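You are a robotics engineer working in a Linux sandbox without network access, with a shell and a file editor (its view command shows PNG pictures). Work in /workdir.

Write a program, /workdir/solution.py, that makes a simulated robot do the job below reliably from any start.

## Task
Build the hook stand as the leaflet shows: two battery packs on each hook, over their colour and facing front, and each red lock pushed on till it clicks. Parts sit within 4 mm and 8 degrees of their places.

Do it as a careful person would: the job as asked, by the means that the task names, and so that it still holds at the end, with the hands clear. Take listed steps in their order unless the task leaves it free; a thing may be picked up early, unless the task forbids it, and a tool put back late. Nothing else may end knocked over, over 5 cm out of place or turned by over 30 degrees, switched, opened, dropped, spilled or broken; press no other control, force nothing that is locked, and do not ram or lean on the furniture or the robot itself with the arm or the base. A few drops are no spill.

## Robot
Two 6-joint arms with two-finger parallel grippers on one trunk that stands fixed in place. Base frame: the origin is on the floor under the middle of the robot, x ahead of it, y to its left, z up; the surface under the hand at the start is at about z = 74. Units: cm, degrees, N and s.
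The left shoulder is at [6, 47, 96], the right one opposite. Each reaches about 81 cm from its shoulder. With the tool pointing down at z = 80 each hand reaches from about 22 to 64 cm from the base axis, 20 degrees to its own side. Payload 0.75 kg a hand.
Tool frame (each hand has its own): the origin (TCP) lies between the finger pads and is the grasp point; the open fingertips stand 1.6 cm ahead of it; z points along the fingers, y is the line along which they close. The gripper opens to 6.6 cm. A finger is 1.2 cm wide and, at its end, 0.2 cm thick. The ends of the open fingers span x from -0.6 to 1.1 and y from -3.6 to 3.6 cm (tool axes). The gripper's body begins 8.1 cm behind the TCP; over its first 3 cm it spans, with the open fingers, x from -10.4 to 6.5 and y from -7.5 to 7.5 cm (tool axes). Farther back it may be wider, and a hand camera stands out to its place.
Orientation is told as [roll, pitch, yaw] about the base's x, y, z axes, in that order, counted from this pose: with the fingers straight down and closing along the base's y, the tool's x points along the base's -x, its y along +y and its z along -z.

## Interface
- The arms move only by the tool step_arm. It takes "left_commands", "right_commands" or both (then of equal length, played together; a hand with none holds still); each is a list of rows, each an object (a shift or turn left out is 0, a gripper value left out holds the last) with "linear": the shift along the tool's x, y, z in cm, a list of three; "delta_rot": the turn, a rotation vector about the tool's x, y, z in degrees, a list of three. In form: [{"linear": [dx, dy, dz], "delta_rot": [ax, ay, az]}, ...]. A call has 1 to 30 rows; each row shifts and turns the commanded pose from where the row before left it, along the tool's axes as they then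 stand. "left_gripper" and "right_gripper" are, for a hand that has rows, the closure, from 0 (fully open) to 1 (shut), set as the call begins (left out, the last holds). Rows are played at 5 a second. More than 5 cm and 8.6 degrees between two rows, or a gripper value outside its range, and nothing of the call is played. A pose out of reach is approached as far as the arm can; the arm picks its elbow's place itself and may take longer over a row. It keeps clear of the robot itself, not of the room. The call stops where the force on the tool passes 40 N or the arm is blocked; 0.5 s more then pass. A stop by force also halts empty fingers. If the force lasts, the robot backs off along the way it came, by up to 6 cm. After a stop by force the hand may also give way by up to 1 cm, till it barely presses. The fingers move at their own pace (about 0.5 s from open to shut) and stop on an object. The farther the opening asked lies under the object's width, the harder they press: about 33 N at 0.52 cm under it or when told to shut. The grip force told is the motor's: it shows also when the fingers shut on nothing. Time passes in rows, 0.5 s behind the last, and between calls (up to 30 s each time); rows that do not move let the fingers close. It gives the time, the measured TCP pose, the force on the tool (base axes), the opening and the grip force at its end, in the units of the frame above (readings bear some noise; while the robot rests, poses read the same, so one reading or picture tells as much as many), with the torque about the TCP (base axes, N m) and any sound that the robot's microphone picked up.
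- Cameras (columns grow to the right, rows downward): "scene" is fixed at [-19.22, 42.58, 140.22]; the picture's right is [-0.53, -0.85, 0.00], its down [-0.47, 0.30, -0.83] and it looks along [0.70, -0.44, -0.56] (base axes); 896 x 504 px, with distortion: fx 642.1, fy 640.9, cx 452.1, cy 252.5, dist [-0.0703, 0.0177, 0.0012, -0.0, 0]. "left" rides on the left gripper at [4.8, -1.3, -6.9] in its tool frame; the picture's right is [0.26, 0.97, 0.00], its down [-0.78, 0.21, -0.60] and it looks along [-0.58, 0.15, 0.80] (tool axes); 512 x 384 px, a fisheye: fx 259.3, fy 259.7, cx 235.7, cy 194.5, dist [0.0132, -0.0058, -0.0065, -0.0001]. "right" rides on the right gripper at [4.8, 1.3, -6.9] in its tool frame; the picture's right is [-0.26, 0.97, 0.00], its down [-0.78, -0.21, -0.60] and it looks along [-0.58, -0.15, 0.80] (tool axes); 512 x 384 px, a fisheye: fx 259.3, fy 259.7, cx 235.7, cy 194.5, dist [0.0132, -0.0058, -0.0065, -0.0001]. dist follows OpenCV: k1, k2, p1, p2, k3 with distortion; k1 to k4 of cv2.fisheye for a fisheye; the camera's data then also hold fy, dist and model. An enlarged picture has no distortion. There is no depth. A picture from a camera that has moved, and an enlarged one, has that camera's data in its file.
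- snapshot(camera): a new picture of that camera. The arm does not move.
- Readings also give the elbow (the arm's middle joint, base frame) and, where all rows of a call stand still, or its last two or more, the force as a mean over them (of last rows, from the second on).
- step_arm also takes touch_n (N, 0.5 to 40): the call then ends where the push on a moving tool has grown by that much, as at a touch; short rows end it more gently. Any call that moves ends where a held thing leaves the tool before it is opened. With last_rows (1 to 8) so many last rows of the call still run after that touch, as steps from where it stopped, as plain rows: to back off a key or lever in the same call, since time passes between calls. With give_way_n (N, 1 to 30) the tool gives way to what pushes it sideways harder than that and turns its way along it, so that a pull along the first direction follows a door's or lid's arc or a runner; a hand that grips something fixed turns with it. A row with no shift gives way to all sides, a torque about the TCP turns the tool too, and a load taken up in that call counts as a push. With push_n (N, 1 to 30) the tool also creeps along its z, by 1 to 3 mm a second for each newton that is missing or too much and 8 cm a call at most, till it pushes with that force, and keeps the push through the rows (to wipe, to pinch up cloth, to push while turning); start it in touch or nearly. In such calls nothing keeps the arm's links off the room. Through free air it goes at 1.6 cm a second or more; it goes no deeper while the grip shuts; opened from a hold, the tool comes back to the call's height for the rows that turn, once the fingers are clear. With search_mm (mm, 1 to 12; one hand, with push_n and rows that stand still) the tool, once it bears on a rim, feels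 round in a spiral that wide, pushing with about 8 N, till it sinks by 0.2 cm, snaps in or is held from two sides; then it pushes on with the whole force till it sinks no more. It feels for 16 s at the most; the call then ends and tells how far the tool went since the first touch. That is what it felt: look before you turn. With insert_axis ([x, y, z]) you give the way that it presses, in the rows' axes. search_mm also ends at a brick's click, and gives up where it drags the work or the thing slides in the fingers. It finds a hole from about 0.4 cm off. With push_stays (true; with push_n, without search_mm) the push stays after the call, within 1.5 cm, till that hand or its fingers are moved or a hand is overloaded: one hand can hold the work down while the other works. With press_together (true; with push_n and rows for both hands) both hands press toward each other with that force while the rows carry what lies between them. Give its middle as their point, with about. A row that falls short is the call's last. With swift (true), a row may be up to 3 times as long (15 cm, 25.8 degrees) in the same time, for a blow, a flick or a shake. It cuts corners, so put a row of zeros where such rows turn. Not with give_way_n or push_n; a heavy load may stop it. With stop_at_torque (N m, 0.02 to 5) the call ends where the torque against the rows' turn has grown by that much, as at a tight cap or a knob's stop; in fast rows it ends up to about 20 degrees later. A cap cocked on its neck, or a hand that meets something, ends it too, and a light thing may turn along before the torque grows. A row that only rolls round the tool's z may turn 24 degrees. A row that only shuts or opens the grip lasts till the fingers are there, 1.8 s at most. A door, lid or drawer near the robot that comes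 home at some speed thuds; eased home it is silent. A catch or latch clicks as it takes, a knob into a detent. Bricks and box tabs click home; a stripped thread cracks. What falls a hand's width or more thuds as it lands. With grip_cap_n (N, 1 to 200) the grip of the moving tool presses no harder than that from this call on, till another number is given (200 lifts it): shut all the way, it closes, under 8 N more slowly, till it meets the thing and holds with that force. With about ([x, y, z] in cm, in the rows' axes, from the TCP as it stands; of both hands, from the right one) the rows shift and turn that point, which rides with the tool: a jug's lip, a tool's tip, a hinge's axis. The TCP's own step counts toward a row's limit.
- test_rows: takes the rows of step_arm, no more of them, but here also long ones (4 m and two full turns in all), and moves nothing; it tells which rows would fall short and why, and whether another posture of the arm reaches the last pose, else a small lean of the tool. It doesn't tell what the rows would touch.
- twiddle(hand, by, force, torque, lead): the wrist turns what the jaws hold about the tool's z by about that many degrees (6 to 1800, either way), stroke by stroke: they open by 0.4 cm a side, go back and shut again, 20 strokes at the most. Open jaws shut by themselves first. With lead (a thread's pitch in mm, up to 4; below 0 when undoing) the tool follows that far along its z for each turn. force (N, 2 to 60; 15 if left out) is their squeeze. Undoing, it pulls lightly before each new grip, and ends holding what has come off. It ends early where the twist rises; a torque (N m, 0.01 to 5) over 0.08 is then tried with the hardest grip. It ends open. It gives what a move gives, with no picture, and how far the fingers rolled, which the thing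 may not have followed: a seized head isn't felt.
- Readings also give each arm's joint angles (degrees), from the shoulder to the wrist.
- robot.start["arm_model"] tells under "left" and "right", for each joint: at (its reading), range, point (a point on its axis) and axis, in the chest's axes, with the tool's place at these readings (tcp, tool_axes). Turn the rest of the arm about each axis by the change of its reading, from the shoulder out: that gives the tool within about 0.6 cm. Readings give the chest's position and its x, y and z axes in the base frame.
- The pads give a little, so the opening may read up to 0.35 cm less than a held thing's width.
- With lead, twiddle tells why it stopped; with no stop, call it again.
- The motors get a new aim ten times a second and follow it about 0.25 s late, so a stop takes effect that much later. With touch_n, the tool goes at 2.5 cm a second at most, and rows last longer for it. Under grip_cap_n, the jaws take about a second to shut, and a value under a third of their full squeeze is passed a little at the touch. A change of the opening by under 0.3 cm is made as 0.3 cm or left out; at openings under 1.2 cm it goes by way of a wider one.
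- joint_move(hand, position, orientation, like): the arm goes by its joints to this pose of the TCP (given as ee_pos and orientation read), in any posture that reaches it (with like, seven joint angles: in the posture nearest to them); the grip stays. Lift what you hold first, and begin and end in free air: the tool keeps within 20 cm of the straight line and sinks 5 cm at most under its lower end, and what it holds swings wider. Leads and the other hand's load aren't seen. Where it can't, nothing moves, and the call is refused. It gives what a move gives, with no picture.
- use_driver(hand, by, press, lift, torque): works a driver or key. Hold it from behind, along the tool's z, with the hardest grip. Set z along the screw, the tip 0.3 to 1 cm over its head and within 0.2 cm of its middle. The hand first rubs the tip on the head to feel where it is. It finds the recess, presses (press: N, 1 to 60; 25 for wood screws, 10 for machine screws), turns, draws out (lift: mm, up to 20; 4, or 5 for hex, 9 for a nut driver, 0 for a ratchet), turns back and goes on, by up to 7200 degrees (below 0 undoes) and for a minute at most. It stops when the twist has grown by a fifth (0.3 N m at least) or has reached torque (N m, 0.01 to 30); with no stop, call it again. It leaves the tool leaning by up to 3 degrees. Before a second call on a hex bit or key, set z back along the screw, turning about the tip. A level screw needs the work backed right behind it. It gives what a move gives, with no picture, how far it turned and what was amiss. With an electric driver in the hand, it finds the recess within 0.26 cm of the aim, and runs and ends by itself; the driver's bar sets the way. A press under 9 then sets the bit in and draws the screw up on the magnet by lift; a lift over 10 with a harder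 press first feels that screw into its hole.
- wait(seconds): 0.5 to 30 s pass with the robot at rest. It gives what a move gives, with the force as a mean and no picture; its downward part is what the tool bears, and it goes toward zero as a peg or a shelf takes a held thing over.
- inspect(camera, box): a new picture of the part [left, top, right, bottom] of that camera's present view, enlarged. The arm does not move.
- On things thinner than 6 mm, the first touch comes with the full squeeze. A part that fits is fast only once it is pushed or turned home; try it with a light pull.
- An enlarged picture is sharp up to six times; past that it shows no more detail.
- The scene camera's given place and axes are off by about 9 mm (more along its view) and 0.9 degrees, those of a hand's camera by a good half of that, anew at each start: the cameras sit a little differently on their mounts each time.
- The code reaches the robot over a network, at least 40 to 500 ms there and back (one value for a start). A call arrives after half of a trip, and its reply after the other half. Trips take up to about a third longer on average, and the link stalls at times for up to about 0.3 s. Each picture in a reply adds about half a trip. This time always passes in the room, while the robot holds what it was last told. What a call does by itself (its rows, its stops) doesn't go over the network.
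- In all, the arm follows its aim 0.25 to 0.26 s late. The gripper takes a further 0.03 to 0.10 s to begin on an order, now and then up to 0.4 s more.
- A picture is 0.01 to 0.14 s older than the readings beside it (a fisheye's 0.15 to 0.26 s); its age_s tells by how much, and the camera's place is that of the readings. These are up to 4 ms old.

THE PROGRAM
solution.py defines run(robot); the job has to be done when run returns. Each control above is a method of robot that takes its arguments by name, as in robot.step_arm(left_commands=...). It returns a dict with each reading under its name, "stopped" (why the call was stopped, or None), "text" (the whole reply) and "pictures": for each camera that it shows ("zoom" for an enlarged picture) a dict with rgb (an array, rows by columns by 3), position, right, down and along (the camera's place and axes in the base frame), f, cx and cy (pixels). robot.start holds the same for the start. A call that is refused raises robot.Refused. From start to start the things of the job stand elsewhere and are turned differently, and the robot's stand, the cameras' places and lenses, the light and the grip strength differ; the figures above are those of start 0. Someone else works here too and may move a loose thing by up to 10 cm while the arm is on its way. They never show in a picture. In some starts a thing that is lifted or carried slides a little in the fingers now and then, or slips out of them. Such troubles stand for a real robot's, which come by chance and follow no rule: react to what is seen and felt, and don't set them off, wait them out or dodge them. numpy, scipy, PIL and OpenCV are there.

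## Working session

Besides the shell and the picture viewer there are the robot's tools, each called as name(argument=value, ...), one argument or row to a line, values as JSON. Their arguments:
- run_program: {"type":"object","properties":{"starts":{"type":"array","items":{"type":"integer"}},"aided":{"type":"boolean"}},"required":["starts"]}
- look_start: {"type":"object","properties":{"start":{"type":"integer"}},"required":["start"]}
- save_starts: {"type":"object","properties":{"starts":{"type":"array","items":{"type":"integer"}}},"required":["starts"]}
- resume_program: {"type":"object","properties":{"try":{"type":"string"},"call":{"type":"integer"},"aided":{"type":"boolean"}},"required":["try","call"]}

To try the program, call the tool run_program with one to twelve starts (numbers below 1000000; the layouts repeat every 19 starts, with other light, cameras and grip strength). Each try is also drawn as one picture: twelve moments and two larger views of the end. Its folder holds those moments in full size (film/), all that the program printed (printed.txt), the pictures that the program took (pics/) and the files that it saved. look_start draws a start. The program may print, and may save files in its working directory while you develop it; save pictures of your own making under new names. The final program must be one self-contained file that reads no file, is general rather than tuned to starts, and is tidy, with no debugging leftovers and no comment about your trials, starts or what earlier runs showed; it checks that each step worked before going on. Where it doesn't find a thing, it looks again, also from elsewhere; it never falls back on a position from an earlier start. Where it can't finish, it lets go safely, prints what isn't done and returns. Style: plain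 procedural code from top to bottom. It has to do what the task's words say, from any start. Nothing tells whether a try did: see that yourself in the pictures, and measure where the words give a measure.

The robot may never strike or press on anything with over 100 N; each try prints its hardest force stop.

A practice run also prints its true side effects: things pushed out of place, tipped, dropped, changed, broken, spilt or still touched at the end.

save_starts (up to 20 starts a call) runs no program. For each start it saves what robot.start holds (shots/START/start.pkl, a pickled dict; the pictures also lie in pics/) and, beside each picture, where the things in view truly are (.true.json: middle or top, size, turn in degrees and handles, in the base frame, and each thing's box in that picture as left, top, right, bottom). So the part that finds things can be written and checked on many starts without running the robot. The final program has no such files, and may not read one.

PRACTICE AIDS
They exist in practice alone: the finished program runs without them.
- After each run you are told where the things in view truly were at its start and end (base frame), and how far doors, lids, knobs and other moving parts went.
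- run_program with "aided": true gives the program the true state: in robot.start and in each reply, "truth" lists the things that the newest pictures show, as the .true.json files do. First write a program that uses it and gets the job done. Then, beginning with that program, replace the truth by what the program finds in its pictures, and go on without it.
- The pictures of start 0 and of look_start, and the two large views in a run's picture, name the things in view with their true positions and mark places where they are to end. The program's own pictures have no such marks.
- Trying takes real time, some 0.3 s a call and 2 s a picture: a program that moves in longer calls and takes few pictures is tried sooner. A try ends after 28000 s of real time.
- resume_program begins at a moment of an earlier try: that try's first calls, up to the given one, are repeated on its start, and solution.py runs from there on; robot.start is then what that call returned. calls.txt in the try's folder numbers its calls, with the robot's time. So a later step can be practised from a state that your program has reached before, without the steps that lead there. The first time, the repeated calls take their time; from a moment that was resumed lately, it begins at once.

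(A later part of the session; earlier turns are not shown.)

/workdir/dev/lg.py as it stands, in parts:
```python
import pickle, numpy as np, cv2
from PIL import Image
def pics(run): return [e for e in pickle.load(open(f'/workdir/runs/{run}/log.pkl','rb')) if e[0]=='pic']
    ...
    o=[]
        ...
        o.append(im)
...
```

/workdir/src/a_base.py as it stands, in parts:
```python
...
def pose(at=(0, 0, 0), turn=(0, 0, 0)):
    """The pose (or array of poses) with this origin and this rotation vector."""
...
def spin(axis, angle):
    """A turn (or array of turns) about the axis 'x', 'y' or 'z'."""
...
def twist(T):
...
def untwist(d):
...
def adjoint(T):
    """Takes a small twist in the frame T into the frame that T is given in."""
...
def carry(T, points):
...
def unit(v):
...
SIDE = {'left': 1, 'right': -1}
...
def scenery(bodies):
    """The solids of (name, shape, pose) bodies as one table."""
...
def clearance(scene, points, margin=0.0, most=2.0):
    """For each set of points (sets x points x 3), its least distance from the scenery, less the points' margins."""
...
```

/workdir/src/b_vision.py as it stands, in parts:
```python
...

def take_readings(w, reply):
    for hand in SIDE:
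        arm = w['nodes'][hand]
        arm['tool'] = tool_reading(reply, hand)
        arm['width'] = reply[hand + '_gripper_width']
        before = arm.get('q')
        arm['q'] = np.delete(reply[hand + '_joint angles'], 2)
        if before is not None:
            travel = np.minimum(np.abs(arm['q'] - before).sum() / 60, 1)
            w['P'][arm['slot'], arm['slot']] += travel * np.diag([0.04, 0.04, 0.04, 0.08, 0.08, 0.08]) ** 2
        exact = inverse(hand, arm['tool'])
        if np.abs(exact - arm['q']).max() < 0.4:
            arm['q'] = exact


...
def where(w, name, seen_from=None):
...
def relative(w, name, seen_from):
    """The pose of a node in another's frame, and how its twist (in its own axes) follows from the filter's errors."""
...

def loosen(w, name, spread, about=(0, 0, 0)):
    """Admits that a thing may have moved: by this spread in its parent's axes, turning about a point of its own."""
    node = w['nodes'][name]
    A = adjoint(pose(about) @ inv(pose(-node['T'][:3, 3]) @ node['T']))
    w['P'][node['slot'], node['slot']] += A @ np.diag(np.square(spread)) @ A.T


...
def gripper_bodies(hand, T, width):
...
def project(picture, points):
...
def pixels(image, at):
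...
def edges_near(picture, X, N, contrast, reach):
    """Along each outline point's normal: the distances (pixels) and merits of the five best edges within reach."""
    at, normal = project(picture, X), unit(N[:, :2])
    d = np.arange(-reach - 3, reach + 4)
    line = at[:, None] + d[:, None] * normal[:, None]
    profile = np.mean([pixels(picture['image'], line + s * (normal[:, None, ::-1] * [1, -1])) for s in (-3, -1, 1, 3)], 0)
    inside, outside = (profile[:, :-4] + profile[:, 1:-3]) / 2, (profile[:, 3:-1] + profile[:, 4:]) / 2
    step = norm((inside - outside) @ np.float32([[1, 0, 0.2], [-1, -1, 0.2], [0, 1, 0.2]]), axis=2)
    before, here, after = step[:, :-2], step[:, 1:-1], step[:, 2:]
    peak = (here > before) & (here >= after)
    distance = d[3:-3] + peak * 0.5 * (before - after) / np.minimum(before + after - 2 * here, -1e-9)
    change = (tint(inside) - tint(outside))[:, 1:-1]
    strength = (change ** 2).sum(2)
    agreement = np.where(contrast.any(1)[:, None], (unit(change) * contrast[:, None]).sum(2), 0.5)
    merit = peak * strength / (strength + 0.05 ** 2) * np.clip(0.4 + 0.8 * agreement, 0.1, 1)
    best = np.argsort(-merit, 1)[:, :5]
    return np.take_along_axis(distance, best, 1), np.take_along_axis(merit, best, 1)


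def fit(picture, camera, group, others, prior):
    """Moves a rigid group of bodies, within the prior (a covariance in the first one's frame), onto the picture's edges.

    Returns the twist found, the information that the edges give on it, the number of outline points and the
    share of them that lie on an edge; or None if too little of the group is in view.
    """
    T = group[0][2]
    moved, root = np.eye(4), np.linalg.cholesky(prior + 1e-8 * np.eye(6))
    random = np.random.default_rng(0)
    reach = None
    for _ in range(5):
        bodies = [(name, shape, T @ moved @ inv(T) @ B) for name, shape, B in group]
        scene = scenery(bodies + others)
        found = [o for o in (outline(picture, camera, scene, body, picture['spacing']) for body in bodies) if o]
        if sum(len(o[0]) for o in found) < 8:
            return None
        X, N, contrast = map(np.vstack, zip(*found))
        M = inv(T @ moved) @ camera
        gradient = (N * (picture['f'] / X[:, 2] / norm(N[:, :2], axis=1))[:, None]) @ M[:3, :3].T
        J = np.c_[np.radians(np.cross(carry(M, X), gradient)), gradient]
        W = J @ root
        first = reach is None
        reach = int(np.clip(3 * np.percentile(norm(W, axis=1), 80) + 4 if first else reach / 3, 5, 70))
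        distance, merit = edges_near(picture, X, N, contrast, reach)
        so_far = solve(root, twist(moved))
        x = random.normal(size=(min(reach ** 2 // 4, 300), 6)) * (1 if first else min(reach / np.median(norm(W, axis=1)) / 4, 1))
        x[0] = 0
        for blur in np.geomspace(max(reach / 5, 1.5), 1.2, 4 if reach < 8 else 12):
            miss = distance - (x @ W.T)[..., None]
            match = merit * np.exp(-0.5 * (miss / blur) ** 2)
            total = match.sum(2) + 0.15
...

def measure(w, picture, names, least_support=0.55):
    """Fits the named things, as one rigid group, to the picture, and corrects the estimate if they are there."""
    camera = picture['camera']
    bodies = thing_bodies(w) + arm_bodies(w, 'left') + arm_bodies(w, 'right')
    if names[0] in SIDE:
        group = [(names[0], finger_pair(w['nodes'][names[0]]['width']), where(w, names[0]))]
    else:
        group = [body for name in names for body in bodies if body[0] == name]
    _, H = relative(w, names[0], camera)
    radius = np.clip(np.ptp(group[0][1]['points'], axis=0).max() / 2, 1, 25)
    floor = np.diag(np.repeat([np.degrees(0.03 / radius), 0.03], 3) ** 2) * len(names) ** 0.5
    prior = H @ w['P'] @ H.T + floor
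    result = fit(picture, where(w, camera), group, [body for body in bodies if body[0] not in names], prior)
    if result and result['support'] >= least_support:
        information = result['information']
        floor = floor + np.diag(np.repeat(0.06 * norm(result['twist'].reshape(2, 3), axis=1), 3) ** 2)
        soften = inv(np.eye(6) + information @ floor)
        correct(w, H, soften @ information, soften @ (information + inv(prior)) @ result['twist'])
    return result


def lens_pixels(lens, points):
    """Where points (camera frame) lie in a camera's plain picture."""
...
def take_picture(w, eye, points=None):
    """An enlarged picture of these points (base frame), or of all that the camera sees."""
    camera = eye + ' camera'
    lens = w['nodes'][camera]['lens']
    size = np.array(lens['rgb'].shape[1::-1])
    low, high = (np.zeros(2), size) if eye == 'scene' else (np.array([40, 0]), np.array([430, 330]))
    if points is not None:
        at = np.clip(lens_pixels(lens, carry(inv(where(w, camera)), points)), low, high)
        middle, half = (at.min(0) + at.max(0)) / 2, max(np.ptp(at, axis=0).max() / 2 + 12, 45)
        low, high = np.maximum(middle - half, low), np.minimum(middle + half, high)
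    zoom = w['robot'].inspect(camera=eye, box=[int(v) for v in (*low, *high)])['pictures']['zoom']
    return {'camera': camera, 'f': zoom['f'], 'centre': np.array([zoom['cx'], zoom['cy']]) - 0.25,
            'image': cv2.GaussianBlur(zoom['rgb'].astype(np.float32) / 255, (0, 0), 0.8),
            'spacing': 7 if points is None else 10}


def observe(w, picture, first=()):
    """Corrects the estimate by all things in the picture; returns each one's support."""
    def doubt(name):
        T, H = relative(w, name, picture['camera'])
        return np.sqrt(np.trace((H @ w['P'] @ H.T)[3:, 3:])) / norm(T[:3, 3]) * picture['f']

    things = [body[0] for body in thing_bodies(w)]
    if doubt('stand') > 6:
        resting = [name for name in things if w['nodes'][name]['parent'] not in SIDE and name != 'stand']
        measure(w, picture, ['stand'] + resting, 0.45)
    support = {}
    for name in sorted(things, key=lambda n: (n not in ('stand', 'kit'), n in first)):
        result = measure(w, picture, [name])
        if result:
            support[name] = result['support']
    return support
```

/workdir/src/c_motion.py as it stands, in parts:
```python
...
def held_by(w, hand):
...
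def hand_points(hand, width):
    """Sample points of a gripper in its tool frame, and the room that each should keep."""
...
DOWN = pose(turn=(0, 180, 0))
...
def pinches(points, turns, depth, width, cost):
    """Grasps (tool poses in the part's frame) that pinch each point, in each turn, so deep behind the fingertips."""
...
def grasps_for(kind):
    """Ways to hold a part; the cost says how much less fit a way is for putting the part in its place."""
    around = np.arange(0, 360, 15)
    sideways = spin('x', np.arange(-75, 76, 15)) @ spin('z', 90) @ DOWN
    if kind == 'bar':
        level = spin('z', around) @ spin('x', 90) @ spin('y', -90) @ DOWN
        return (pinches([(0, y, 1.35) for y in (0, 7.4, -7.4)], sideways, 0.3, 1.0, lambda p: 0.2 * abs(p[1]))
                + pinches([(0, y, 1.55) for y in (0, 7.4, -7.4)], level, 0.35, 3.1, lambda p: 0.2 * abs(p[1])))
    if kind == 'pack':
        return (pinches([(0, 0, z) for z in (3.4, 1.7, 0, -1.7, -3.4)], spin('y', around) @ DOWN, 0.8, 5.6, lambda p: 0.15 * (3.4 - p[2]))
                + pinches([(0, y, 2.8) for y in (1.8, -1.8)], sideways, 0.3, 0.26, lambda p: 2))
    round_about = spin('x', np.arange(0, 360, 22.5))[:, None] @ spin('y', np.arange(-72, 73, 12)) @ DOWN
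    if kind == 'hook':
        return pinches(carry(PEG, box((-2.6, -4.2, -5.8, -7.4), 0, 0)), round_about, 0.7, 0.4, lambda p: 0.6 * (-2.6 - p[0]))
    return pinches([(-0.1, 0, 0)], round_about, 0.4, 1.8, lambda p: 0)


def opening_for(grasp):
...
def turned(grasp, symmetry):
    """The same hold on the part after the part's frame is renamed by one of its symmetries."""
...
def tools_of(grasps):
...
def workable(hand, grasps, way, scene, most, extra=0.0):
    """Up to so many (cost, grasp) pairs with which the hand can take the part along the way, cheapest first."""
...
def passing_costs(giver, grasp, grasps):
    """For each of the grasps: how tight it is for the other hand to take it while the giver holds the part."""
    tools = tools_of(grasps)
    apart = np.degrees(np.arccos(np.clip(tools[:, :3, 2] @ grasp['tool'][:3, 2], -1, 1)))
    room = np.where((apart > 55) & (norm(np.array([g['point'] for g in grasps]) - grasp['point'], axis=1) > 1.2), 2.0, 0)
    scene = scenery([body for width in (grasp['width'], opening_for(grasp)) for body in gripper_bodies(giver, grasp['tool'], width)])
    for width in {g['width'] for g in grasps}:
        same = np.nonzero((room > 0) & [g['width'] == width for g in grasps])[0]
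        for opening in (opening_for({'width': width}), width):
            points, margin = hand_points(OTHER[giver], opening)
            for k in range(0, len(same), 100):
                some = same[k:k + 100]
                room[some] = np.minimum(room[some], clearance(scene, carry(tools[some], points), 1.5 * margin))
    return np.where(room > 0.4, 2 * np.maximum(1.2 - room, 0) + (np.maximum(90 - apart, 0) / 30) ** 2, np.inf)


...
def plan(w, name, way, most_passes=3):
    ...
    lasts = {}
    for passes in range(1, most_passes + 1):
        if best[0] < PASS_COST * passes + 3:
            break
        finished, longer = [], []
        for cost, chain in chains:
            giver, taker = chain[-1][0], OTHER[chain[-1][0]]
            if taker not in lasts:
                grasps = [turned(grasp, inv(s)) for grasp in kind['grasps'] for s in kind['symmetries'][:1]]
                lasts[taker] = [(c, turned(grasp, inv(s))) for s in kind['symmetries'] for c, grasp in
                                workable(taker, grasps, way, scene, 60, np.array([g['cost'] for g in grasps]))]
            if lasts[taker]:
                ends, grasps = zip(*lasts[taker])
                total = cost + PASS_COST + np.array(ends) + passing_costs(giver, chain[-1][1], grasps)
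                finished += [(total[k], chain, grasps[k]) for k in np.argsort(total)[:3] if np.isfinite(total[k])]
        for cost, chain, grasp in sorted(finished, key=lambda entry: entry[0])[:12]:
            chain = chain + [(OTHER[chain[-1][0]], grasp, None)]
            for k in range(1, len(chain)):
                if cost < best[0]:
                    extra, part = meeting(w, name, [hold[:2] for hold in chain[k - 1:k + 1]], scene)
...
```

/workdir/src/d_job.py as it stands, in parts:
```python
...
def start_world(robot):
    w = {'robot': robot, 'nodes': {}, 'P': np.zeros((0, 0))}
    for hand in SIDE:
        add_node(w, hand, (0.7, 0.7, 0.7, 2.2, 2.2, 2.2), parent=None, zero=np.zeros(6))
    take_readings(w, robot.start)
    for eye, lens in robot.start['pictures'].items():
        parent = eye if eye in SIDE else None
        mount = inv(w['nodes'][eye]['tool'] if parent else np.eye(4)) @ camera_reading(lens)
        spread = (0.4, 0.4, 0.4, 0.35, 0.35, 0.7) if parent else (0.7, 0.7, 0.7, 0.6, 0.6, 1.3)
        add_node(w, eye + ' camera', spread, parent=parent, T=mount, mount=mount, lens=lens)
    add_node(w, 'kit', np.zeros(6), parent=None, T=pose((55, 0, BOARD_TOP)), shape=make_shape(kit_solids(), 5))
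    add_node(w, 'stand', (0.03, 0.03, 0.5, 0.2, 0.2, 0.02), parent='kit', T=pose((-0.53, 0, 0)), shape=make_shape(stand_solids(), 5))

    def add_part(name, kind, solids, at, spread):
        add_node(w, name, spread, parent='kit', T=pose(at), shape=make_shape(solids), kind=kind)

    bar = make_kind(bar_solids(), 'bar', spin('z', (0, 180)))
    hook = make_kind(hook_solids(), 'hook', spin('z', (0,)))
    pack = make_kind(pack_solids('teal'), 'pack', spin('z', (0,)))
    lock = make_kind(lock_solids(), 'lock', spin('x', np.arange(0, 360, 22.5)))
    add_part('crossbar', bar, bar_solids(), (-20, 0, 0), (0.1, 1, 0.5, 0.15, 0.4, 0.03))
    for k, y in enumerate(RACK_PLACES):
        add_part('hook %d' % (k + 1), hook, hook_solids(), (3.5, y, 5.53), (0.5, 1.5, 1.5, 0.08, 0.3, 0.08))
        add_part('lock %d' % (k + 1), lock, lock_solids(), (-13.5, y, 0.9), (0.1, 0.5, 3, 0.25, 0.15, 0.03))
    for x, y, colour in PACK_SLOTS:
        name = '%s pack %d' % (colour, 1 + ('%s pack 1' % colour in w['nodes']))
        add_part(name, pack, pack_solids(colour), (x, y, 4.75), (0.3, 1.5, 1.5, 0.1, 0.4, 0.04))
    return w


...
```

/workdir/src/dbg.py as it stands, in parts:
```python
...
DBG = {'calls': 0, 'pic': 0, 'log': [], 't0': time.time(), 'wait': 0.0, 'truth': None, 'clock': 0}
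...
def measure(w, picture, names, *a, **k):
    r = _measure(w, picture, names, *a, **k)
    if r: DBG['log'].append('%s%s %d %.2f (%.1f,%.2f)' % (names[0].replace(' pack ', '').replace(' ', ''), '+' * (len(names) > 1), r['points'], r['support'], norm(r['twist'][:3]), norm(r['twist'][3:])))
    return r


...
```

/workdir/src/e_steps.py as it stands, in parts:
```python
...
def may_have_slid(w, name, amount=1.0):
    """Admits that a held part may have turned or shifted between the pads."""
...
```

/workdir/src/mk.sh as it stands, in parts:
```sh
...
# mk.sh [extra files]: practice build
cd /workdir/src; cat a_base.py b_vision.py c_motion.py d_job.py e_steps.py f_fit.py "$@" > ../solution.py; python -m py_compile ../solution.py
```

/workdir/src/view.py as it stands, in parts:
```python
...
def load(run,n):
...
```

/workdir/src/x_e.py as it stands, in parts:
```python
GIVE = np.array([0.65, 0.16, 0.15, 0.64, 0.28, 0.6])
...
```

```bash
cd /workdir; cat runs/018_start0/printed.txt | cut -c1-260
```

```text
plan lock 1 1.2 r pt[-0.1,0,0] z[0.2,0,-1] y[0,1,0] width 6.60 [c565 p252 6s cpu2]
plan lock 1 0.1 r pt[-0.1,0,0] z[0.2,0,-1] y[0,1,0] width 1.67 [c575 p256 17s cpu2]
lined [-0.07  0.08 -0.02 -0.07  0.08 -0.01]
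True [-0.77  0.06 -0.02 -0.77  0.05 -0.02] [-3.36, -3.76, -0.81]
False [ 0.03  0.23 -0.01  0.03  0.23 -0.  ] [-8.17, -5.62, -0.62]
4.0 tool [-0.07 -0.04 -0.07] [-0.02  0.01 -0.02] F [-6.06, -2.75, -0.21] miss [-0.03  0.02 -0.08 -0.03 -0.01 -0.08] stand [-0.01  0.06 -0.01  0.    0.08 -0.02]
8.0 tool [-0.1  -0.18  0.13] [-0.01 -0.05  0.03] F [-3.62, 1.96, -1.0] miss [-0.03 -0.03 -0.1  -0.03 -0.04 -0.1 ] stand [ 0.04  0.11 -0.01 -0.02  0.1  -0.02]
11.0 tool [-0.09 -0.2   0.14] [ 0.   -0.09  0.06] F [-5.23, 2.4, -0.17] miss [-0.04 -0.04 -0.11 -0.04 -0.03 -0.11] stand [ 0.08  0.13  0.02 -0.02  0.11 -0.02]
14.0 tool [-0.08 -0.21  0.15] [ 0.01 -0.11  0.08] F [-8.66, 0.66, -0.35] miss [-0.04 -0.04 -0.13 -0.04 -0.03 -0.13] stand [ 0.11  0.16  0.05 -0.04  0.14 -0.02]
17.0 tool [-0.07 -0.21  0.17] [ 0.03 -0.19 -0.29] F [-8.79, 3.84, 2.61] miss [-0.06 -0.1  -0.34 -0.06 -0.08 -0.32] stand [ 0.12  0.13 -0.02 -0.01  0.12 -0.04]
20.0 tool [-0.06 -0.21  0.17] [ 0.06 -0.23 -0.25] F [-15.65, -1.21, 0.2] miss [-0.06 -0.09 -0.31 -0.05 -0.07 -0.29] stand [ 0.14  0.14  0.02  0.01  0.14 -0.04]
   [call 609 step_arm] None ['heard: snap'] ['heard']
23.0 tool [ 0.02 -0.12  0.27] [ 0.16 -0.24 -0.15] F [-16.46, 0.24, -0.13] miss [ 0.03 -0.05 -0.25  0.03 -0.03 -0.24] stand [ 0.14  0.21  0.    0.02  0.12 -0.05]
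26.0 tool [0.08 0.46 1.06] [ 1.31 -1.02  0.24] F [-14.07, 0.73, -0.87] miss [ 0.44 -0.22  0.18  0.44 -0.12  0.17] stand [ 0.13  0.64  1.2   0.53 -0.23 -0.06]
29.0 tool [-0.06  0.54  1.16] [ 1.33 -1.05  0.15] F [-10.44, 7.14, 2.42] miss [ 0.02 -0.06 -0.08  0.02  0.08 -0.13] stand [ 0.17  0.29  2.84  0.93 -0.16 -0.04]
final [ 0.06 -0.06 -0.07  0.07 -0.01 -0.04] stand [ 0.25  0.1   2.96  0.95 -0.17 -0.02]
plan lock 2 1.4 r pt[-0.1,0,0] z[0.2,0,-1] y[0,1,0] width 3.49 [c622 p282 82s cpu8]
plan lock 2 0.2 r pt[-0.1,0,0] z[0.2,0,-1] y[0,1,0] width 1.67 [c632 p286 90s cpu9]
lined [ 0.12  0.09 -0.02  0.12  0.08 -0.  ]
True [-0.72  0.04  0.05 -0.72  0.04  0.05] [2.79, 2.8, -0.56]
False [ 0.04  0.14 -0.03  0.04  0.14 -0.01] [-7.3, -4.22, -0.22]
[]
4.0 tool [-0.09 -0.04 -0.1 ] [-0.01  0.03 -0.  ] F [-7.83, -4.0, -0.12] miss [-0.01  0.05 -0.06 -0.01  0.02 -0.05] stand [-0.04  0.01  0.02  0.03  0.02  0.  ]
[]
8.0 tool [-0.23 -0.52 -0.35] [ 0.03  0.16 -0.07] F [-11.3, -5.7, 0.81] miss [-0.02  0.04 -0.16 -0.01 -0.01 -0.13] stand [-0.04  0.04  0.02  0.04  0.04 -0.01]
[]
11.0 tool [-0.4  -1.08 -0.99] [ 0.09  0.26 -0.05] F [-14.29, -6.7, 1.87] miss [-0.    0.03 -0.18  0.   -0.05 -0.14] stand [-0.04  0.09  0.06  0.06  0.06 -0.01]
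['heard: snap']
14.0 tool [-0.31 -1.22 -1.24] [ 1.86 -0.02  0.16] F [-15.18, -7.1, 1.5] miss [ 1.01 -0.05 -0.09  1.01 -0.12 -0.07] stand [-0.09  0.7   0.81  0.5  -0.11  0.  ]
[]
17.0 tool [ 0.14 -1.37 -2.97] [ 4.65 -0.42  0.3 ] F [-16.26, -8.09, 0.94] miss [ 3.61 -0.38 -0.    3.61 -0.52  0.01] stand [-0.04  0.86  0.86  0.59 -0.22  0.02]
final [ 3.86 -0.52 -0.08  3.88 -0.74 -0.02] stand [ 0.01  0.71  0.77  0.32 -0.34  0.05]
```

```bash
cd /workdir
cat /tmp/t2.py; free -m; nproc
```

```text
import sys; sys.path.insert(0,'/workdir/src')
from view import *
LAY={0:(35.8,-5),1:(35.8,10),2:(40.8,0),3:(40.8,-5),4:(35.8,0),5:(40.8,5),7:(35.8,5),8:(40.8,-10),9:(30.8,0),10:(40.8,10),11:(30.8,-5),14:(30.8,-10),15:(30.8,5),18:(45.8,5)}
def desc(chain,P):
    if chain is None: return 'NONE'
    o=[]
    for h,g,m in chain:
        o.append('%s pt%s z%s y%s'%(h[0],g['point'].round(1).tolist(),g['tool'][:3,2].round(1).tolist(),np.abs(g['tool'][:3,1]).round(1).tolist())+('' if m is None else ' @%s'%m[:3,3].round().tolist()))
    return ' > '.join(o).replace('.0','').replace(', ',',').replace('-0,','0,').replace('-0]','0]')
for L in map(int,sys.argv[1:]):
    w=start_world(Fake); x0,y0=LAY[L]; w['nodes']['kit']['T']=pose((x0+20,y0,74.8)); print('layout',L,LAY[L])
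    steps=[('crossbar','stand',pose((0,0,BAR_SEAT)),[(0,0,4.3),(0,0,2),(0,0,0)])]
    steps+=[('hook %d'%(k+1),'crossbar',pose((0,y,NOTCH_FLOOR)),[(0,0,3.6),(0,0,1.8),(0,0,0)]) for k,y in enumerate(LABELS.values())]
    for r,x in ((1,-3.1),(2,-5.5)):
        steps+=[('%s pack %d'%(c,r),'hook %d'%(k+1),pose((x,0,PEG_LEVEL-HANG_POINT)),[(PEG_TIP-1.5-x,0,.45),(-2,0,.45),(0,0,0)]) for k,c in enumerate(LABELS)]
    steps+=[('lock %d'%(k+1),'hook %d'%(k+1),pose((PEG_TIP,0,PEG_LEVEL)),[(-2.5,0,0),(0,0,0)]) for k in range(4)]
    for name,base,goal,offs in steps:
        t=time.time(); way=where(w,base)@pose(offs)@goal
        cost,chain=plan(w,name,way,0 if 'lock' in name else 3)
        print('  %-14s %.1fs cost %.1f %s'%(name,time.time()-t,cost,desc(chain,None)))
        w['nodes'][name].update(parent=base,T=goal)
               total        used        free      shared  buff/cache   available
Mem:            3984         341        3615          13         251        3643
Swap:              0           0           0
2
```

```bash
cd /workdir/src; python - <<'E'
s=open('c_motion.py').read()
s=s.replace("""        return (pinches([(0, 0, z) for z in (3.4, 1.7, 0, -1.7, -3.4)], spin('y', around) @ DOWN, 0.8, 5.6, lambda p: 0.15 * (3.4 - p[2]))
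""","""        edges = [(0, 0, z) for z in (3.4, 1.7, 0, -1.7, -3.4)]
        askew = spin('y', around)[:, None] @ DOWN @ spin('x', (-9, 9))
        return (pinches(edges, spin('y', around) @ DOWN, 0.6, 5.6, lambda p: 0.15 * (3.4 - p[2]))
                + pinches(edges[::2], askew, 1.0, 5.6, lambda p: 7)
""")
s=s.replace("""    return pinches([(-0.1, 0, 0)], round_about, 0.4, 1.8, lambda p: 0)
""","""    ends = spin('x', np.arange(0, 360, 22.5)) @ spin('z', 90) @ DOWN
    return pinches([(-0.1, 0, 0)], round_about, 0.4, 1.8, lambda p: 0) + pinches([(0, 0, 0)], ends, 0.3, 2.0, lambda p: 0)
""")
s=s.replace("""    room = np.where((apart > 55) & (norm(np.array([g['point'] for g in grasps]) - grasp['point'], axis=1) > 1.2), 2.0, 0)
""","""    room = np.where(apart > 55, 2.0, 0)
""")
open('c_motion.py','w').write(s)
E
cat > /tmp/t3.py <<'E'
import sys; sys.path.insert(0,'/workdir/src')
from view import *
w=start_world(Fake)
for n in ('crossbar','hook 1','teal pack 1','lock 1'): print(n,len(w['nodes'][n]['kind']['grasps']))
G=w['nodes']['lock 1']['kind']['grasps']
g=[g for g in G if g['width']==2.0][0]
scene = scenery([body for width in (g['width'], opening_for(g)) for body in gripper_bodies('right', g['tool'], width)])
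T=tools_of(G); r=np.min([clearance(scene,carry(T,hand_points('left',o)[0]),1.5*hand_points('left',o)[1]) for o in (1.8,3.5)],0)
for k in np.argsort(-r)[:30]: print(r[k].round(2),G[k]['width'],T[k][:3,2].round(2),T[k][:3,0].round(2))
print(g['tool'].round(2))
E
python /tmp/t3.py
```

```text
crossbar 134
hook 1 1251
teal pack 1 452
lock 1 448
0.36 1.8 [-0.41  0.    0.91] [ 0.91 -0.    0.41]
0.35 1.8 [-0.21  0.    0.98] [ 0.98 -0.    0.21]
0.34 1.8 [-0.21  0.    0.98] [-0.98 -0.   -0.21]
0.33 1.8 [0. 0. 1.] [ 1. -0. -0.]
0.33 1.8 [0. 0. 1.] [-1.  0.  0.]
0.32 1.8 [-0.41  0.35  0.84] [0.91 0.16 0.38]
0.32 1.8 [-0.59  0.    0.81] [ 0.81 -0.    0.59]
0.31 1.8 [-0.21  0.37  0.9 ] [0.98 0.08 0.19]
0.31 1.8 [-0.21  0.37  0.9 ] [-0.98 -0.08 -0.19]
0.3 1.8 [0.59 0.   0.81] [-0.81  0.    0.59]
0.3 1.8 [-0.41  0.35  0.84] [-0.91 -0.16 -0.38]
0.29 1.8 [-0.59  0.    0.81] [-0.81 -0.   -0.59]
0.29 1.8 [0.21 0.   0.98] [-0.98  0.    0.21]
0.29 1.8 [0.21 0.   0.98] [ 0.98 -0.   -0.21]
0.29 1.8 [0.59 0.   0.81] [ 0.81 -0.   -0.59]
0.29 1.8 [0.   0.71 0.71] [-1.  0.  0.]
0.29 1.8 [ 0.   -0.71  0.71] [-1. -0.  0.]
0.29 1.8 [-0.21  0.69  0.69] [0.98 0.15 0.15]
0.29 1.8 [-0.41  0.    0.91] [-0.91 -0.   -0.41]
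0.28 1.8 [0.21 0.69 0.69] [-0.98  0.15  0.15]
0.28 1.8 [0.41 0.35 0.84] [-0.91  0.16  0.38]
0.27 1.8 [ 0.   -0.71  0.71] [ 1. -0. -0.]
0.27 1.8 [0.   0.71 0.71] [ 1. -0.  0.]
0.27 1.8 [-0.21  0.69  0.69] [-0.98 -0.15 -0.15]
0.27 1.8 [0.21 0.69 0.69] [ 0.98 -0.15 -0.15]
0.27 1.8 [0.41 0.35 0.84] [ 0.91 -0.16 -0.38]
0.26 1.8 [-0.41 -0.35  0.84] [ 0.91 -0.16  0.38]
0.26 1.8 [ 0.41 -0.35  0.84] [-0.91 -0.16  0.38]
0.26 1.8 [-0.21 -0.37  0.9 ] [ 0.98 -0.08  0.19]
0.26 1.8 [-0.21 -0.37  0.9 ] [-0.98  0.08 -0.19]
[[-0.   -1.    0.    0.  ]
 [-1.    0.    0.    0.33]
 [-0.    0.   -1.    1.3 ]
 [ 0.    0.    0.    1.  ]]
```

```bash
cd /workdir/src; python - <<'E'
s=open('b_vision.py').read()
s=s.replace('''def loosen(w, name, spread, about=(0, 0, 0)):
    """Admits that a thing may have moved: by this spread in its parent's axes, turning about a point of its own."""
    node = w['nodes'][name]
    A = adjoint(pose(about) @ inv(pose(-node['T'][:3, 3]) @ node['T']))
    w['P'][node['slot'], node['slot']] += A @ np.diag(np.square(spread)) @ A.T
''','''def covariance(node, spread, about):
    """Of a thing that moves by this spread in its parent's axes, turning about a point of its own."""
    A = adjoint(pose(about) @ inv(pose(-node['T'][:3, 3]) @ node['T']))
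    return A @ np.diag(np.square(spread)) @ A.T


def loosen(w, name, spread, about=(0, 0, 0)):
    node = w['nodes'][name]
    w['P'][node['slot'], node['slot']] += covariance(node, spread, about)


def mishap(w, name):
    """The covariance of a thing's pose after a slide in the fingers or a nudge."""
    node = w['nodes'][name]
    if node['parent'] in SIDE:
        return covariance(node, (3, 9, 3, 0.5, 0.05, 0.5), w['nodes'][node['parent']]['grasp']['point'])
    spread = {'kit': (1, 1, 5, 0.6, 0.6, 0.05), 'stand': (1, 1, 0.3, 0.05, 0.2, 0.6), 'crossbar': (3, 3, 3, 0.1, 0.4, 0.4)}
    return covariance(node, spread.get(node['parent'], (3, 3, 5, 0.5, 0.1, 0.1)), (0, 0, 0))
''')
s=s.replace('''def measure(w, picture, names, least_support=0.55):
    """Fits the named things, as one rigid group, to the picture, and corrects the estimate if they are there."""''','''def measure(w, picture, names, least_support=0.55, suspect=False):
    """Fits the named things, as one rigid group, to the picture, and corrects the estimate if they are there.

    A suspect thing that fits badly is also tried as if it had slid or been nudged.
    """''')
s=s.replace('''    result = fit(picture, where(w, camera), group, [body for body in bodies if body[0] not in names], prior)
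''','''    others = [body for body in bodies if body[0] not in names]
    result = fit(picture, where(w, camera), group, others, prior)
    if suspect and result and result['support'] < 0.85 and result['points'] > 20:
        slack, slot = mishap(w, names[0]), w['nodes'][names[0]]['slot']
        moved = fit(picture, where(w, camera), group, others, prior + slack)
        if moved and moved['support'] > max(result['support'] + 0.12, 0.68) and moved['points'] > 0.6 * result['points']:
            w['P'][slot, slot] += slack
            result, prior = dict(moved, jumped=True), prior + slack
''')
s=s.replace("        result = measure(w, picture, [name])\n","        result = measure(w, picture, [name], suspect=name in first or name == 'stand')\n")
s=s.replace("""def take_readings(w, reply):
""","""def take_readings(w, reply):
    w['heard'] += str(reply.get('heard', ''))
""")
open('b_vision.py','w').write(s)
s=open('d_job.py').read()
s=s.replace("'P': np.zeros((0, 0))}","'P': np.zeros((0, 0)), 'heard': ''}")
open('d_job.py','w').write(s)
s=open('dbg.py').read()
s=s.replace("'+' * (len(names) > 1), r['points']","'+' * (len(names) > 1) + '!JUMP' * ('jumped' in r), r['points']")
s=s.replace("    if r: DBG['log']","    if r and 'jumped' in r: print('   jump', names[0], 'p%s' % picture.get('n'), r['twist'], '%.2f' % r['support'])\n    if r: DBG['log']")
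open('dbg.py','w').write(s)
s=open('c_motion.py').read()
s=s.replace("return np.where(room > 0.4, 2 * np.maximum(1.2 - room, 0) + (np.maximum(90 - apart, 0) / 30) ** 2, np.inf)","return np.where(room > 0.28, 1.5 / room.clip(0.28, 1.5) - 1 + (np.maximum(90 - apart, 0) / 30) ** 2, np.inf)")
s=s.replace("""                grasps = [turned(grasp, inv(s)) for grasp in kind['grasps'] for s in kind['symmetries'][:1]]
                lasts[taker] = [(c, turned(grasp, inv(s))) for s in kind['symmetries'] for c, grasp in
                                workable(taker, grasps, way, scene, 60, np.array([g['cost'] for g in grasps]))]
""","""                fitting = workable(taker, kind['grasps'], way, scene, 60, np.array([g['cost'] for g in kind['grasps']]))
                lasts[taker] = [(c, turned(grasp, inv(s))) for s in kind['symmetries'] for c, grasp in fitting]
""")
open('c_motion.py','w').write(s)
E
cat > /tmp/t4.py <<'E'
import sys; sys.path.insert(0,'/workdir/src')
from view import *
import glob
rng=np.random.default_rng(0); res={}
for run in ('015_start0','016_start0','018_start0'):
  for n in sorted(int(g[-7:-4]) for g in glob.glob('/workdir/runs/%s/st/*'%run)):
    w,pic=load(run,n)
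    hand=pic['camera'][:-7]
    held=[held_by(w,h) for h in SIDE if held_by(w,h)]
    if not held or hand!=w['nodes'][held[0]]['parent'] or n%2: continue
    name=held[0]; kind=w['nodes'][name]['kind']['name']
    if kind=='hook': loosen(w,name,(1,1,1,.1,.1,.1))
    r=measure(w,pic,[name],suspect=True)
    if not r: continue
    T0=w['nodes'][name]['T'].copy(); s0=r['support']; j0='jumped' in r
    for k in range(2):
        w,pic=load(run,n); w['nodes'][name]['T']=T0@untwist(rng.multivariate_normal(np.zeros(6),mishap(w,name)*1.0)); may_have_slid(w,name)
        d0=np.abs(carry(w['nodes'][name]['T'],w['nodes'][name]['shape']['points'])-carry(T0,w['nodes'][name]['shape']['points'])).max()
        for _ in range(2): r=measure(w,pic,[name],suspect=True)
        d=np.abs(carry(w['nodes'][name]['T'],w['nodes'][name]['shape']['points'])-carry(T0,w['nodes'][name]['shape']['points'])).max()
        res.setdefault(kind,[]).append((n,s0,j0,d0,d,r['support'] if r else -1))
for k,v in res.items():
    v=np.array(v,float); print(k,len(v),'support',v[:,1].min().round(2),np.median(v[:,1]).round(2),'false jumps',v[:,2].sum(),'ok',(v[:,4]<.25).mean().round(2)); print(v[v[:,4]>=.25])
E
time python /tmp/t4.py
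```

```text
   jump crossbar p20 [-20.61   2.77  -1.47   0.1   -0.54  -2.02] 0.90
   jump hook 1 p42 [  0.66 -11.81  -3.24  -0.43  -0.46   1.39] 0.89
   jump hook 1 p44 [ 4.77 -4.11 -4.05 -0.26 -0.23 -0.04] 0.88
   jump hook 1 p46 [ 4.85  6.42  1.94 -0.57  0.09 -0.47] 0.84
   jump hook 1 p46 [-0.96 -2.75  5.07 -0.43  0.46  0.17] 0.86
   jump hook 1 p48 [  0.66 -12.77  -3.19  -0.04  -0.47   1.3 ] 0.81
   jump hook 2 p56 [-2.18  2.34 -1.66 -0.45  0.16 -0.68] 0.83
   jump hook 2 p58 [ -1.5  -16.56  -2.78  -0.52  -0.08   0.56] 0.76
   jump hook 2 p58 [ 4.19  3.97  2.37  0.58  0.13 -0.59] 0.82
   jump hook 2 p60 [-0.53  3.37  3.29 -0.62  0.32 -0.44] 0.78
   jump hook 2 p60 [ -1.03 -13.57  -5.4   -1.13  -0.14   0.47] 0.75
   jump hook 2 p62 [-0.59 -1.97  3.3   0.79  0.4  -0.52] 0.77
   jump hook 3 p74 [  2.96 -11.41   3.84  -0.19  -0.04   0.19] 0.87
   jump hook 3 p74 [-0.58 -5.41  1.19 -0.96  0.22  0.47] 0.86
   jump hook 3 p76 [ 2.88  2.81 -4.21 -0.08 -0.02  0.7 ] 0.79
   jump hook 4 p86 [-4.    1.81  3.41 -0.17  0.12 -0.37] 0.83
   jump hook 4 p90 [ 1.44 -9.96  0.93  0.28  0.08  0.82] 0.72
   jump teal pack 1 p102 [-0.08 -0.14 -1.83 -0.7   0.03 -0.07] 0.98
   jump teal pack 1 p102 [  0.31 -11.28  -2.96   0.08   0.03  -0.45] 0.80
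   jump teal pack 1 p104 [-0.43  1.77 -8.6  -0.63  0.1   0.11] 0.98
   jump teal pack 1 p106 [ 0.45  6.29 -0.89 -0.92  0.    0.29] 0.98
   jump orange pack 1 p116 [ 1.61 10.39  2.66 -0.2   0.1   0.21] 0.96
   jump orange pack 1 p116 [-2.01 -7.72  1.07  1.03 -0.11 -0.14] 0.95
   jump orange pack 1 p118 [-0.06  8.36  1.15 -0.55 -0.01 -0.07] 0.96
   jump orange pack 1 p120 [ 3.02  2.19  3.37  0.3   0.24 -0.69] 0.99
   jump orange pack 1 p120 [-0.21  3.98 -0.75 -0.11 -0.02 -0.52] 0.94
   jump orange pack 1 p122 [-0.53 -7.8  -2.68  0.93 -0.1  -0.12] 0.78
   jump purple pack 1 p140 [ 1.2  11.16  0.06 -0.93  0.07  0.07] 0.95
   jump green pack 1 p168 [ -4.14 -13.22  -2.88   0.1   -0.09  -1.05] 0.97
   jump green pack 1 p168 [  0.47 -10.1   -3.    -0.29  -0.02  -1.04] 0.97
   jump green pack 1 p170 [-1.62 -8.46 -0.47 -0.66  0.05 -0.64] 0.97
   jump green pack 1 p174 [ 0.29 -8.06 -3.51 -0.59 -0.06 -0.48] 0.96
   jump teal pack 2 p182 [-0.21 -2.3  -7.31  0.25 -0.01 -0.16] 0.97
   jump teal pack 2 p184 [-0.54  1.56  3.83  0.11 -0.04 -0.02] 0.97
   jump teal pack 2 p188 [-0.24 -0.71 -0.11 -0.07 -0.   -0.11] 0.98
   jump teal pack 2 p190 [-2.39 -0.23 -5.27  0.28 -0.07  0.25] 0.81
   jump teal pack 2 p190 [-2.52 -0.78  0.83  1.15 -0.13  0.21] 0.83
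   jump orange pack 2 p202 [-1.59 -7.43 -2.85  0.4  -0.14  0.07] 0.97
   jump purple pack 2 p214 [-0.05 -5.94 -3.09 -0.35  0.01 -0.8 ] 0.99
   jump purple pack 2 p228 [-4.64  4.15 -2.09 -1.09 -0.15  0.1 ] 0.93
   jump green pack 2 p240 [-0.45 15.59 -3.38  0.05  0.01  0.27] 0.97
   jump green pack 2 p240 [ 1.75 -5.48  1.53 -1.14 -0.09 -0.16] 0.97
   jump green pack 2 p244 [-7.15 -5.24 -1.78 -0.44  0.16  0.79] 0.95
   jump green pack 2 p246 [-1.13 -0.5   2.99 -0.5  -0.03 -0.65] 0.97
   jump green pack 2 p248 [ 5.53 -7.07  2.62  0.87  0.09 -0.54] 0.98
bar 8 support 0.91 0.92 false jumps 0.0 ok 0.0
[[14.    0.92  0.    0.42  0.73  0.91]
 [14.    0.92  0.    4.34  0.95  0.92]
 [20.    0.91  0.    7.92  1.3   0.92]
 [20.    0.91  0.    1.28  0.64  0.9 ]
 [26.    0.91  0.    2.84  0.87  0.92]
 [26.    0.91  0.    3.33  0.54  0.91]
 [32.    0.93  0.    3.15  1.32  0.94]
 [32.    0.93  0.    4.97  0.98  0.93]]
hook 32 support 0.69 0.8 false jumps 0.0 ok 0.28
[[42.    0.89  0.    1.81  1.81  0.54]
 [44.    0.88  0.    2.11  2.11  0.46]
 [46.    0.86  0.    1.18  0.3   0.83]
 [56.    0.84  0.    0.75  0.29  0.76]
 [58.    0.74  0.    1.74  0.43  0.74]
 [58.    0.74  0.    0.88  0.32  0.83]
 [60.    0.71  0.    1.05  0.4   0.78]
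 [60.    0.71  0.    1.42  0.37  0.79]
 [62.    0.71  0.    0.9   0.67  0.77]
 [62.    0.71  0.    2.09  2.09  0.45]
 [70.    0.84  0.    0.68  0.44  0.85]
 [70.    0.84  0.    0.38  0.44  0.87]
 [72.    0.86  0.    1.39  1.39  0.5 ]
 [72.    0.86  0.    0.41  0.42  0.84]
 [74.    0.86  0.    1.65  0.33  0.87]
 [74.    0.86  0.    1.49  0.37  0.86]
 [84.    0.79  0.    1.44  1.44  0.4 ]
 [84.    0.79  0.    1.27  0.91  0.74]
 [86.    0.79  0.    0.92  0.92  0.31]
 [88.    0.76  0.    1.59  1.59  0.3 ]
 [88.    0.76  0.    1.02  1.02  0.54]
 [90.    0.69  0.    0.98  1.13  0.67]
 [90.    0.69  0.    2.6   2.6   0.28]]
pack 76 support 0.83 0.97 false jumps 0.0 ok 0.51
[[ 98.     0.98   0.     2.41   1.86   0.7 ]
 [ 98.     0.98   0.     1.11   1.09   0.98]
 [100.     0.98   0.     1.25   1.36   0.72]
 [100.     0.98   0.     1.78   0.94   0.97]
 [102.     0.98   0.     0.79   0.37   0.98]
 [102.     0.98   0.     2.65   1.87   0.83]
 [104.     0.98   0.     0.7    0.73   0.95]
 [106.     0.98   0.     1.02   0.7    0.94]
 [106.     0.98   0.     1.63   0.36   0.98]
 [114.     0.95   0.     2.72   2.57   0.67]
 [118.     0.97   0.     0.65   0.62   0.86]
 [120.     0.99   0.     1.88   1.21   0.89]
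 [122.     0.83   0.     2.24   3.03   0.75]
 [122.     0.83   0.     1.74   1.71   0.95]
 [140.     0.95   0.     1.98   0.59   0.95]
 [140.     0.95   0.     0.55   0.29   0.97]
 [160.     0.94   0.     2.02   2.1    0.84]
 [160.     0.94   0.     1.58   1.58   0.49]
 [182.     0.98   0.     0.97   0.56   0.98]
 [182.     0.98   0.     1.84   1.84   0.11]
 [184.     0.98   0.     0.72   0.8    0.7 ]
 [186.     0.97   0.     1.06   1.11   0.96]
 [186.     0.97   0.     2.23   2.23   0.54]
 [188.     0.98   0.     1.85   1.78   0.98]
 [190.     0.98   0.     2.48   2.8    0.81]
 [190.     0.98   0.     0.87   1.81   0.84]
 [198.     0.97   0.     0.54   0.38   0.94]
 [198.     0.97   0.     0.89   0.31   0.91]
 [204.     0.99   0.     0.88   0.48   0.91]
 [206.     0.98   0.     0.79   0.79   0.53]
 [206.     0.98   0.     0.75   0.31   0.89]
 [218.     0.91   0.     1.65   1.05   0.6 ]
 [228.     0.97   0.     1.37   0.57   0.87]
 [228.     0.97   0.     0.86   1.11   0.92]
 [234.     0.96   0.     1.48   1.46   0.81]
 [234.     0.96   0.     2.1    2.15   0.85]
 [248.     0.98   0.     0.99   0.28   0.88]]
lock 32 support 0.85 0.94 false jumps 0.0 ok 0.31
[[256.     0.85   0.     0.8    0.8    0.54]
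 [256.     0.85   0.     0.69   0.52   0.67]
 [264.     0.97   0.     0.68   0.26   0.89]
 [264.     0.97   0.     0.57   0.31   0.8 ]
 [266.     0.9    0.     0.72   0.72   0.52]
 [268.     0.98   0.     0.8    0.65   0.67]
 [268.     0.98   0.     0.87   0.79   0.6 ]
 [270.     0.98   0.     0.74   0.74   0.41]
 [270.     0.98   0.     1.18   1.18   0.37]
 [272.     0.92   0.     0.54   0.5    0.54]
 [274.     0.98   0.     1.27   1.27   0.53]
 [274.     0.98   0.     0.54   0.58   0.91]
 [276.     0.98   0.     0.96   0.96   0.29]
 [278.     0.85   0.     0.77   0.42   0.88]
 [280.     0.95   0.     0.49   0.26   0.87]
 [294.     0.96   0.     0.55   0.44   0.95]
 [294.     0.96   0.     0.51   0.28   0.97]
 [296.     0.98   0.     0.62   0.53   0.88]
 [296.     0.98   0.     0.8    0.3    0.94]
 [298.     0.91   0.     1.04   1.04   0.29]
 [300.     0.9    0.     0.51   0.51   0.55]
 [300.     0.9    0.     0.88   0.88   0.38]]
real	0m12.730s
user	0m23.306s
sys	0m0.324s
```

```bash
cd /workdir/src; python - <<'E'
s=open('b_vision.py').read()
s=s.replace('''    """Along each outline point's normal: the distances (pixels) and merits of the five best edges within reach."""
    at, normal = project(picture, X), unit(N[:, :2])
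    d = np.arange(-reach - 3, reach + 4)
    line = at[:, None] + d[:, None] * normal[:, None]
    profile = np.mean([pixels(picture['image'], line + s * (normal[:, None, ::-1] * [1, -1])) for s in (-3, -1, 1, 3)], 0)
''','''    """Along each outline point's normal: the distances (pixels) and merits of the five best edges within reach."""
    stride = 1 + reach // 45
    image = picture['image'] if stride == 1 else cv2.GaussianBlur(picture['image'], (0, 0), 0.7 * stride)
    at, normal = project(picture, X), unit(N[:, :2]) * stride
    d = np.arange(-(reach // stride) - 3, reach // stride + 4)
    line = at[:, None] + d[:, None] * normal[:, None]
    profile = np.mean([pixels(image, line + s * (normal[:, None, ::-1] * [1, -1])) for s in (-3, -1, 1, 3)], 0)
''')
s=s.replace("    return np.take_along_axis(distance, best, 1), np.take_along_axis(merit, best, 1)","    return stride * np.take_along_axis(distance, best, 1), np.take_along_axis(merit, best, 1)")
s=s.replace("    for _ in range(5):\n        bodies = [(name, shape, T @ moved","    for _ in range(6):\n        bodies = [(name, shape, T @ moved")
s=s.replace("if first else reach / 3, 5, 70))","if first else reach / 2.5, 5, 160))")
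s=s.replace('''    if suspect and result and result['support'] < 0.85 and result['points'] > 20:
        slack, slot = mishap(w, names[0]), w['nodes'][names[0]]['slot']
        moved = fit(picture, where(w, camera), group, others, prior + slack)
        if moved and moved['support'] > max(result['support'] + 0.12, 0.68) and moved['points'] > 0.6 * result['points']:
            w['P'][slot, slot] += slack
            result, prior = dict(moved, jumped=True), prior + slack
''','''    if suspect and result and result['points'] > 15:
        surprise = result['twist'] @ solve(prior, result['twist'])
        if result['support'] < 0.9 or surprise > 12:
            slack, slot = mishap(w, names[0]), w['nodes'][names[0]]['slot']
            moved = fit(picture, where(w, camera), group, others, prior + slack)
            needed = max(result['support'] + (0.1 if surprise < 12 else -0.02), 0.68)
            if moved and moved['support'] > needed and moved['points'] > 0.6 * result['points']:
                w['P'][slot, slot] += slack
                result, prior = dict(moved, jumped=True), prior + slack
''')
s=s.replace("        at = np.clip(lens_pixels(lens, carry(inv(where(w, camera)), points)), low, high)\n        middle, half = (at.min(0) + at.max(0)) / 2, max(np.ptp(at, axis=0).max() / 2 + 12, 45)",
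"        points = carry(inv(where(w, camera)), points)\n        at = np.clip(lens_pixels(lens, points), low, high)\n        margin = 6 + lens['f'] / norm(points, axis=1).mean()\n        middle, half = (at.min(0) + at.max(0)) / 2, max(np.ptp(at, axis=0).max() / 2 + margin, 45)")
open('b_vision.py','w').write(s)
s=open('/tmp/t4.py').read()
s=s.replace("        d=np.abs(carry","        e=twist(inv(w['nodes'][name]['T'])@T0); H=relative(w,name,hand)[1]; m=np.sqrt(e@solve(H@w['P']@H.T+np.diag([1,1,1,.05,.05,.05])**2+np.diag([1e4*(kind=='lock'),0,0,0,0,0]),e))\n        d=np.abs(carry").replace("r['support'] if r else -1))","r['support'] if r else -1,m))").replace("(v[:,4]<.25)","(v[:,6]<4)").replace("v[v[:,4]>=.25]","v[v[:,6]>=4]").replace("rng=np","print_=print\ndef print(*a):\n    if a[0] is not None and not (isinstance(a[0],str) and 'jump' in a[0][:8]): print_(*a)\nimport view; view.print=print\nrng=np")
open('/tmp/t4.py','w').write(s)
E
time python /tmp/t4.py
```

```text
bar 8 support 0.91 0.92 false jumps 0.0 ok 0.5
[[14.    0.92  0.    0.42  0.7   0.92  6.16]
 [20.    0.91  0.    7.92  1.32  0.91  7.39]
 [26.    0.91  0.    2.84  0.92  0.92  5.25]
 [32.    0.93  0.    3.15  1.31  0.94  8.23]]
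hook 32 support 0.7 0.81 false jumps 0.0 ok 0.69
[[42.    0.89  0.    1.81  1.81  0.54  6.51]
 [44.    0.87  0.    2.11  2.11  0.48 10.43]
 [60.    0.71  0.    1.05  1.35  0.71  5.72]
 [72.    0.86  0.    1.39  1.39  0.5   7.74]
 [84.    0.83  0.    1.44  1.44  0.42  5.75]
 [84.    0.83  0.    1.27  0.91  0.73  6.02]
 [88.    0.76  0.    1.59  1.59  0.29  9.82]
 [88.    0.76  0.    1.02  0.81  0.59 12.  ]
 [90.    0.7   0.    0.98  0.98  0.36  5.  ]
 [90.    0.7   0.    2.6   2.6   0.23  8.14]]
pack 76 support 0.83 0.97 false jumps 0.0 ok 0.78
[[ 98.     0.98   0.     1.11   1.09   0.98   4.16]
 [102.     0.98   0.     2.65   3.22   0.76  15.43]
 [114.     0.95   0.     2.72   2.57   0.67  15.03]
 [120.     0.99   0.     1.88   1.21   0.9    8.28]
 [122.     0.83   0.     2.24   2.96   0.68  14.22]
 [122.     0.83   0.     1.74   1.71   0.95   5.24]
 [140.     0.95   0.     1.98   1.55   0.76  15.97]
 [160.     0.94   0.     2.02   2.15   0.82  21.1 ]
 [160.     0.94   0.     1.58   1.69   0.76  15.38]
 [182.     0.98   0.     1.84   1.21   0.83   7.27]
 [184.     0.98   0.     1.26   1.4    0.83   7.29]
 [186.     0.97   0.     1.06   1.11   0.96   6.06]
 [186.     0.97   0.     2.23   2.56   0.79  14.72]
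 [190.     0.98   0.     2.48   2.82   0.81  13.36]
 [228.     0.97   0.     0.86   1.11   0.92  13.14]
 [234.     0.95   0.     1.48   1.47   0.77   7.16]
 [234.     0.95   0.     2.1    2.15   0.87   5.12]]
lock 32 support 0.84 0.94 false jumps 0.0 ok 0.53
[[266.     0.9    0.     0.72   0.72   0.44   8.9 ]
 [268.     0.98   0.     0.8    0.63   0.59   4.23]
 [268.     0.98   0.     0.87   0.79   0.6   10.19]
 [270.     0.98   0.     0.74   0.74   0.4    4.86]
 [270.     0.98   0.     1.18   1.18   0.3    7.04]
 [272.     0.92   0.     0.54   0.54   0.54   4.84]
 [274.     0.98   0.     1.27   1.13   0.61   7.76]
 [274.     0.98   0.     0.54   0.58   0.92   5.5 ]
 [276.     0.98   0.     0.96   0.96   0.29   5.36]
 [278.     0.85   0.     0.77   0.43   0.87   4.81]
 [294.     0.96   0.     0.55   0.44   0.97   4.27]
 [296.     0.98   0.     0.62   0.54   0.98   4.73]
 [298.     0.91   0.     1.04   1.04   0.29   5.85]
 [300.     0.9    0.     0.51   0.51   0.59   8.  ]
 [300.     0.9    0.     0.88   0.88   0.39   4.51]]
real	0m15.912s
user	0m29.885s
sys	0m0.236s
```

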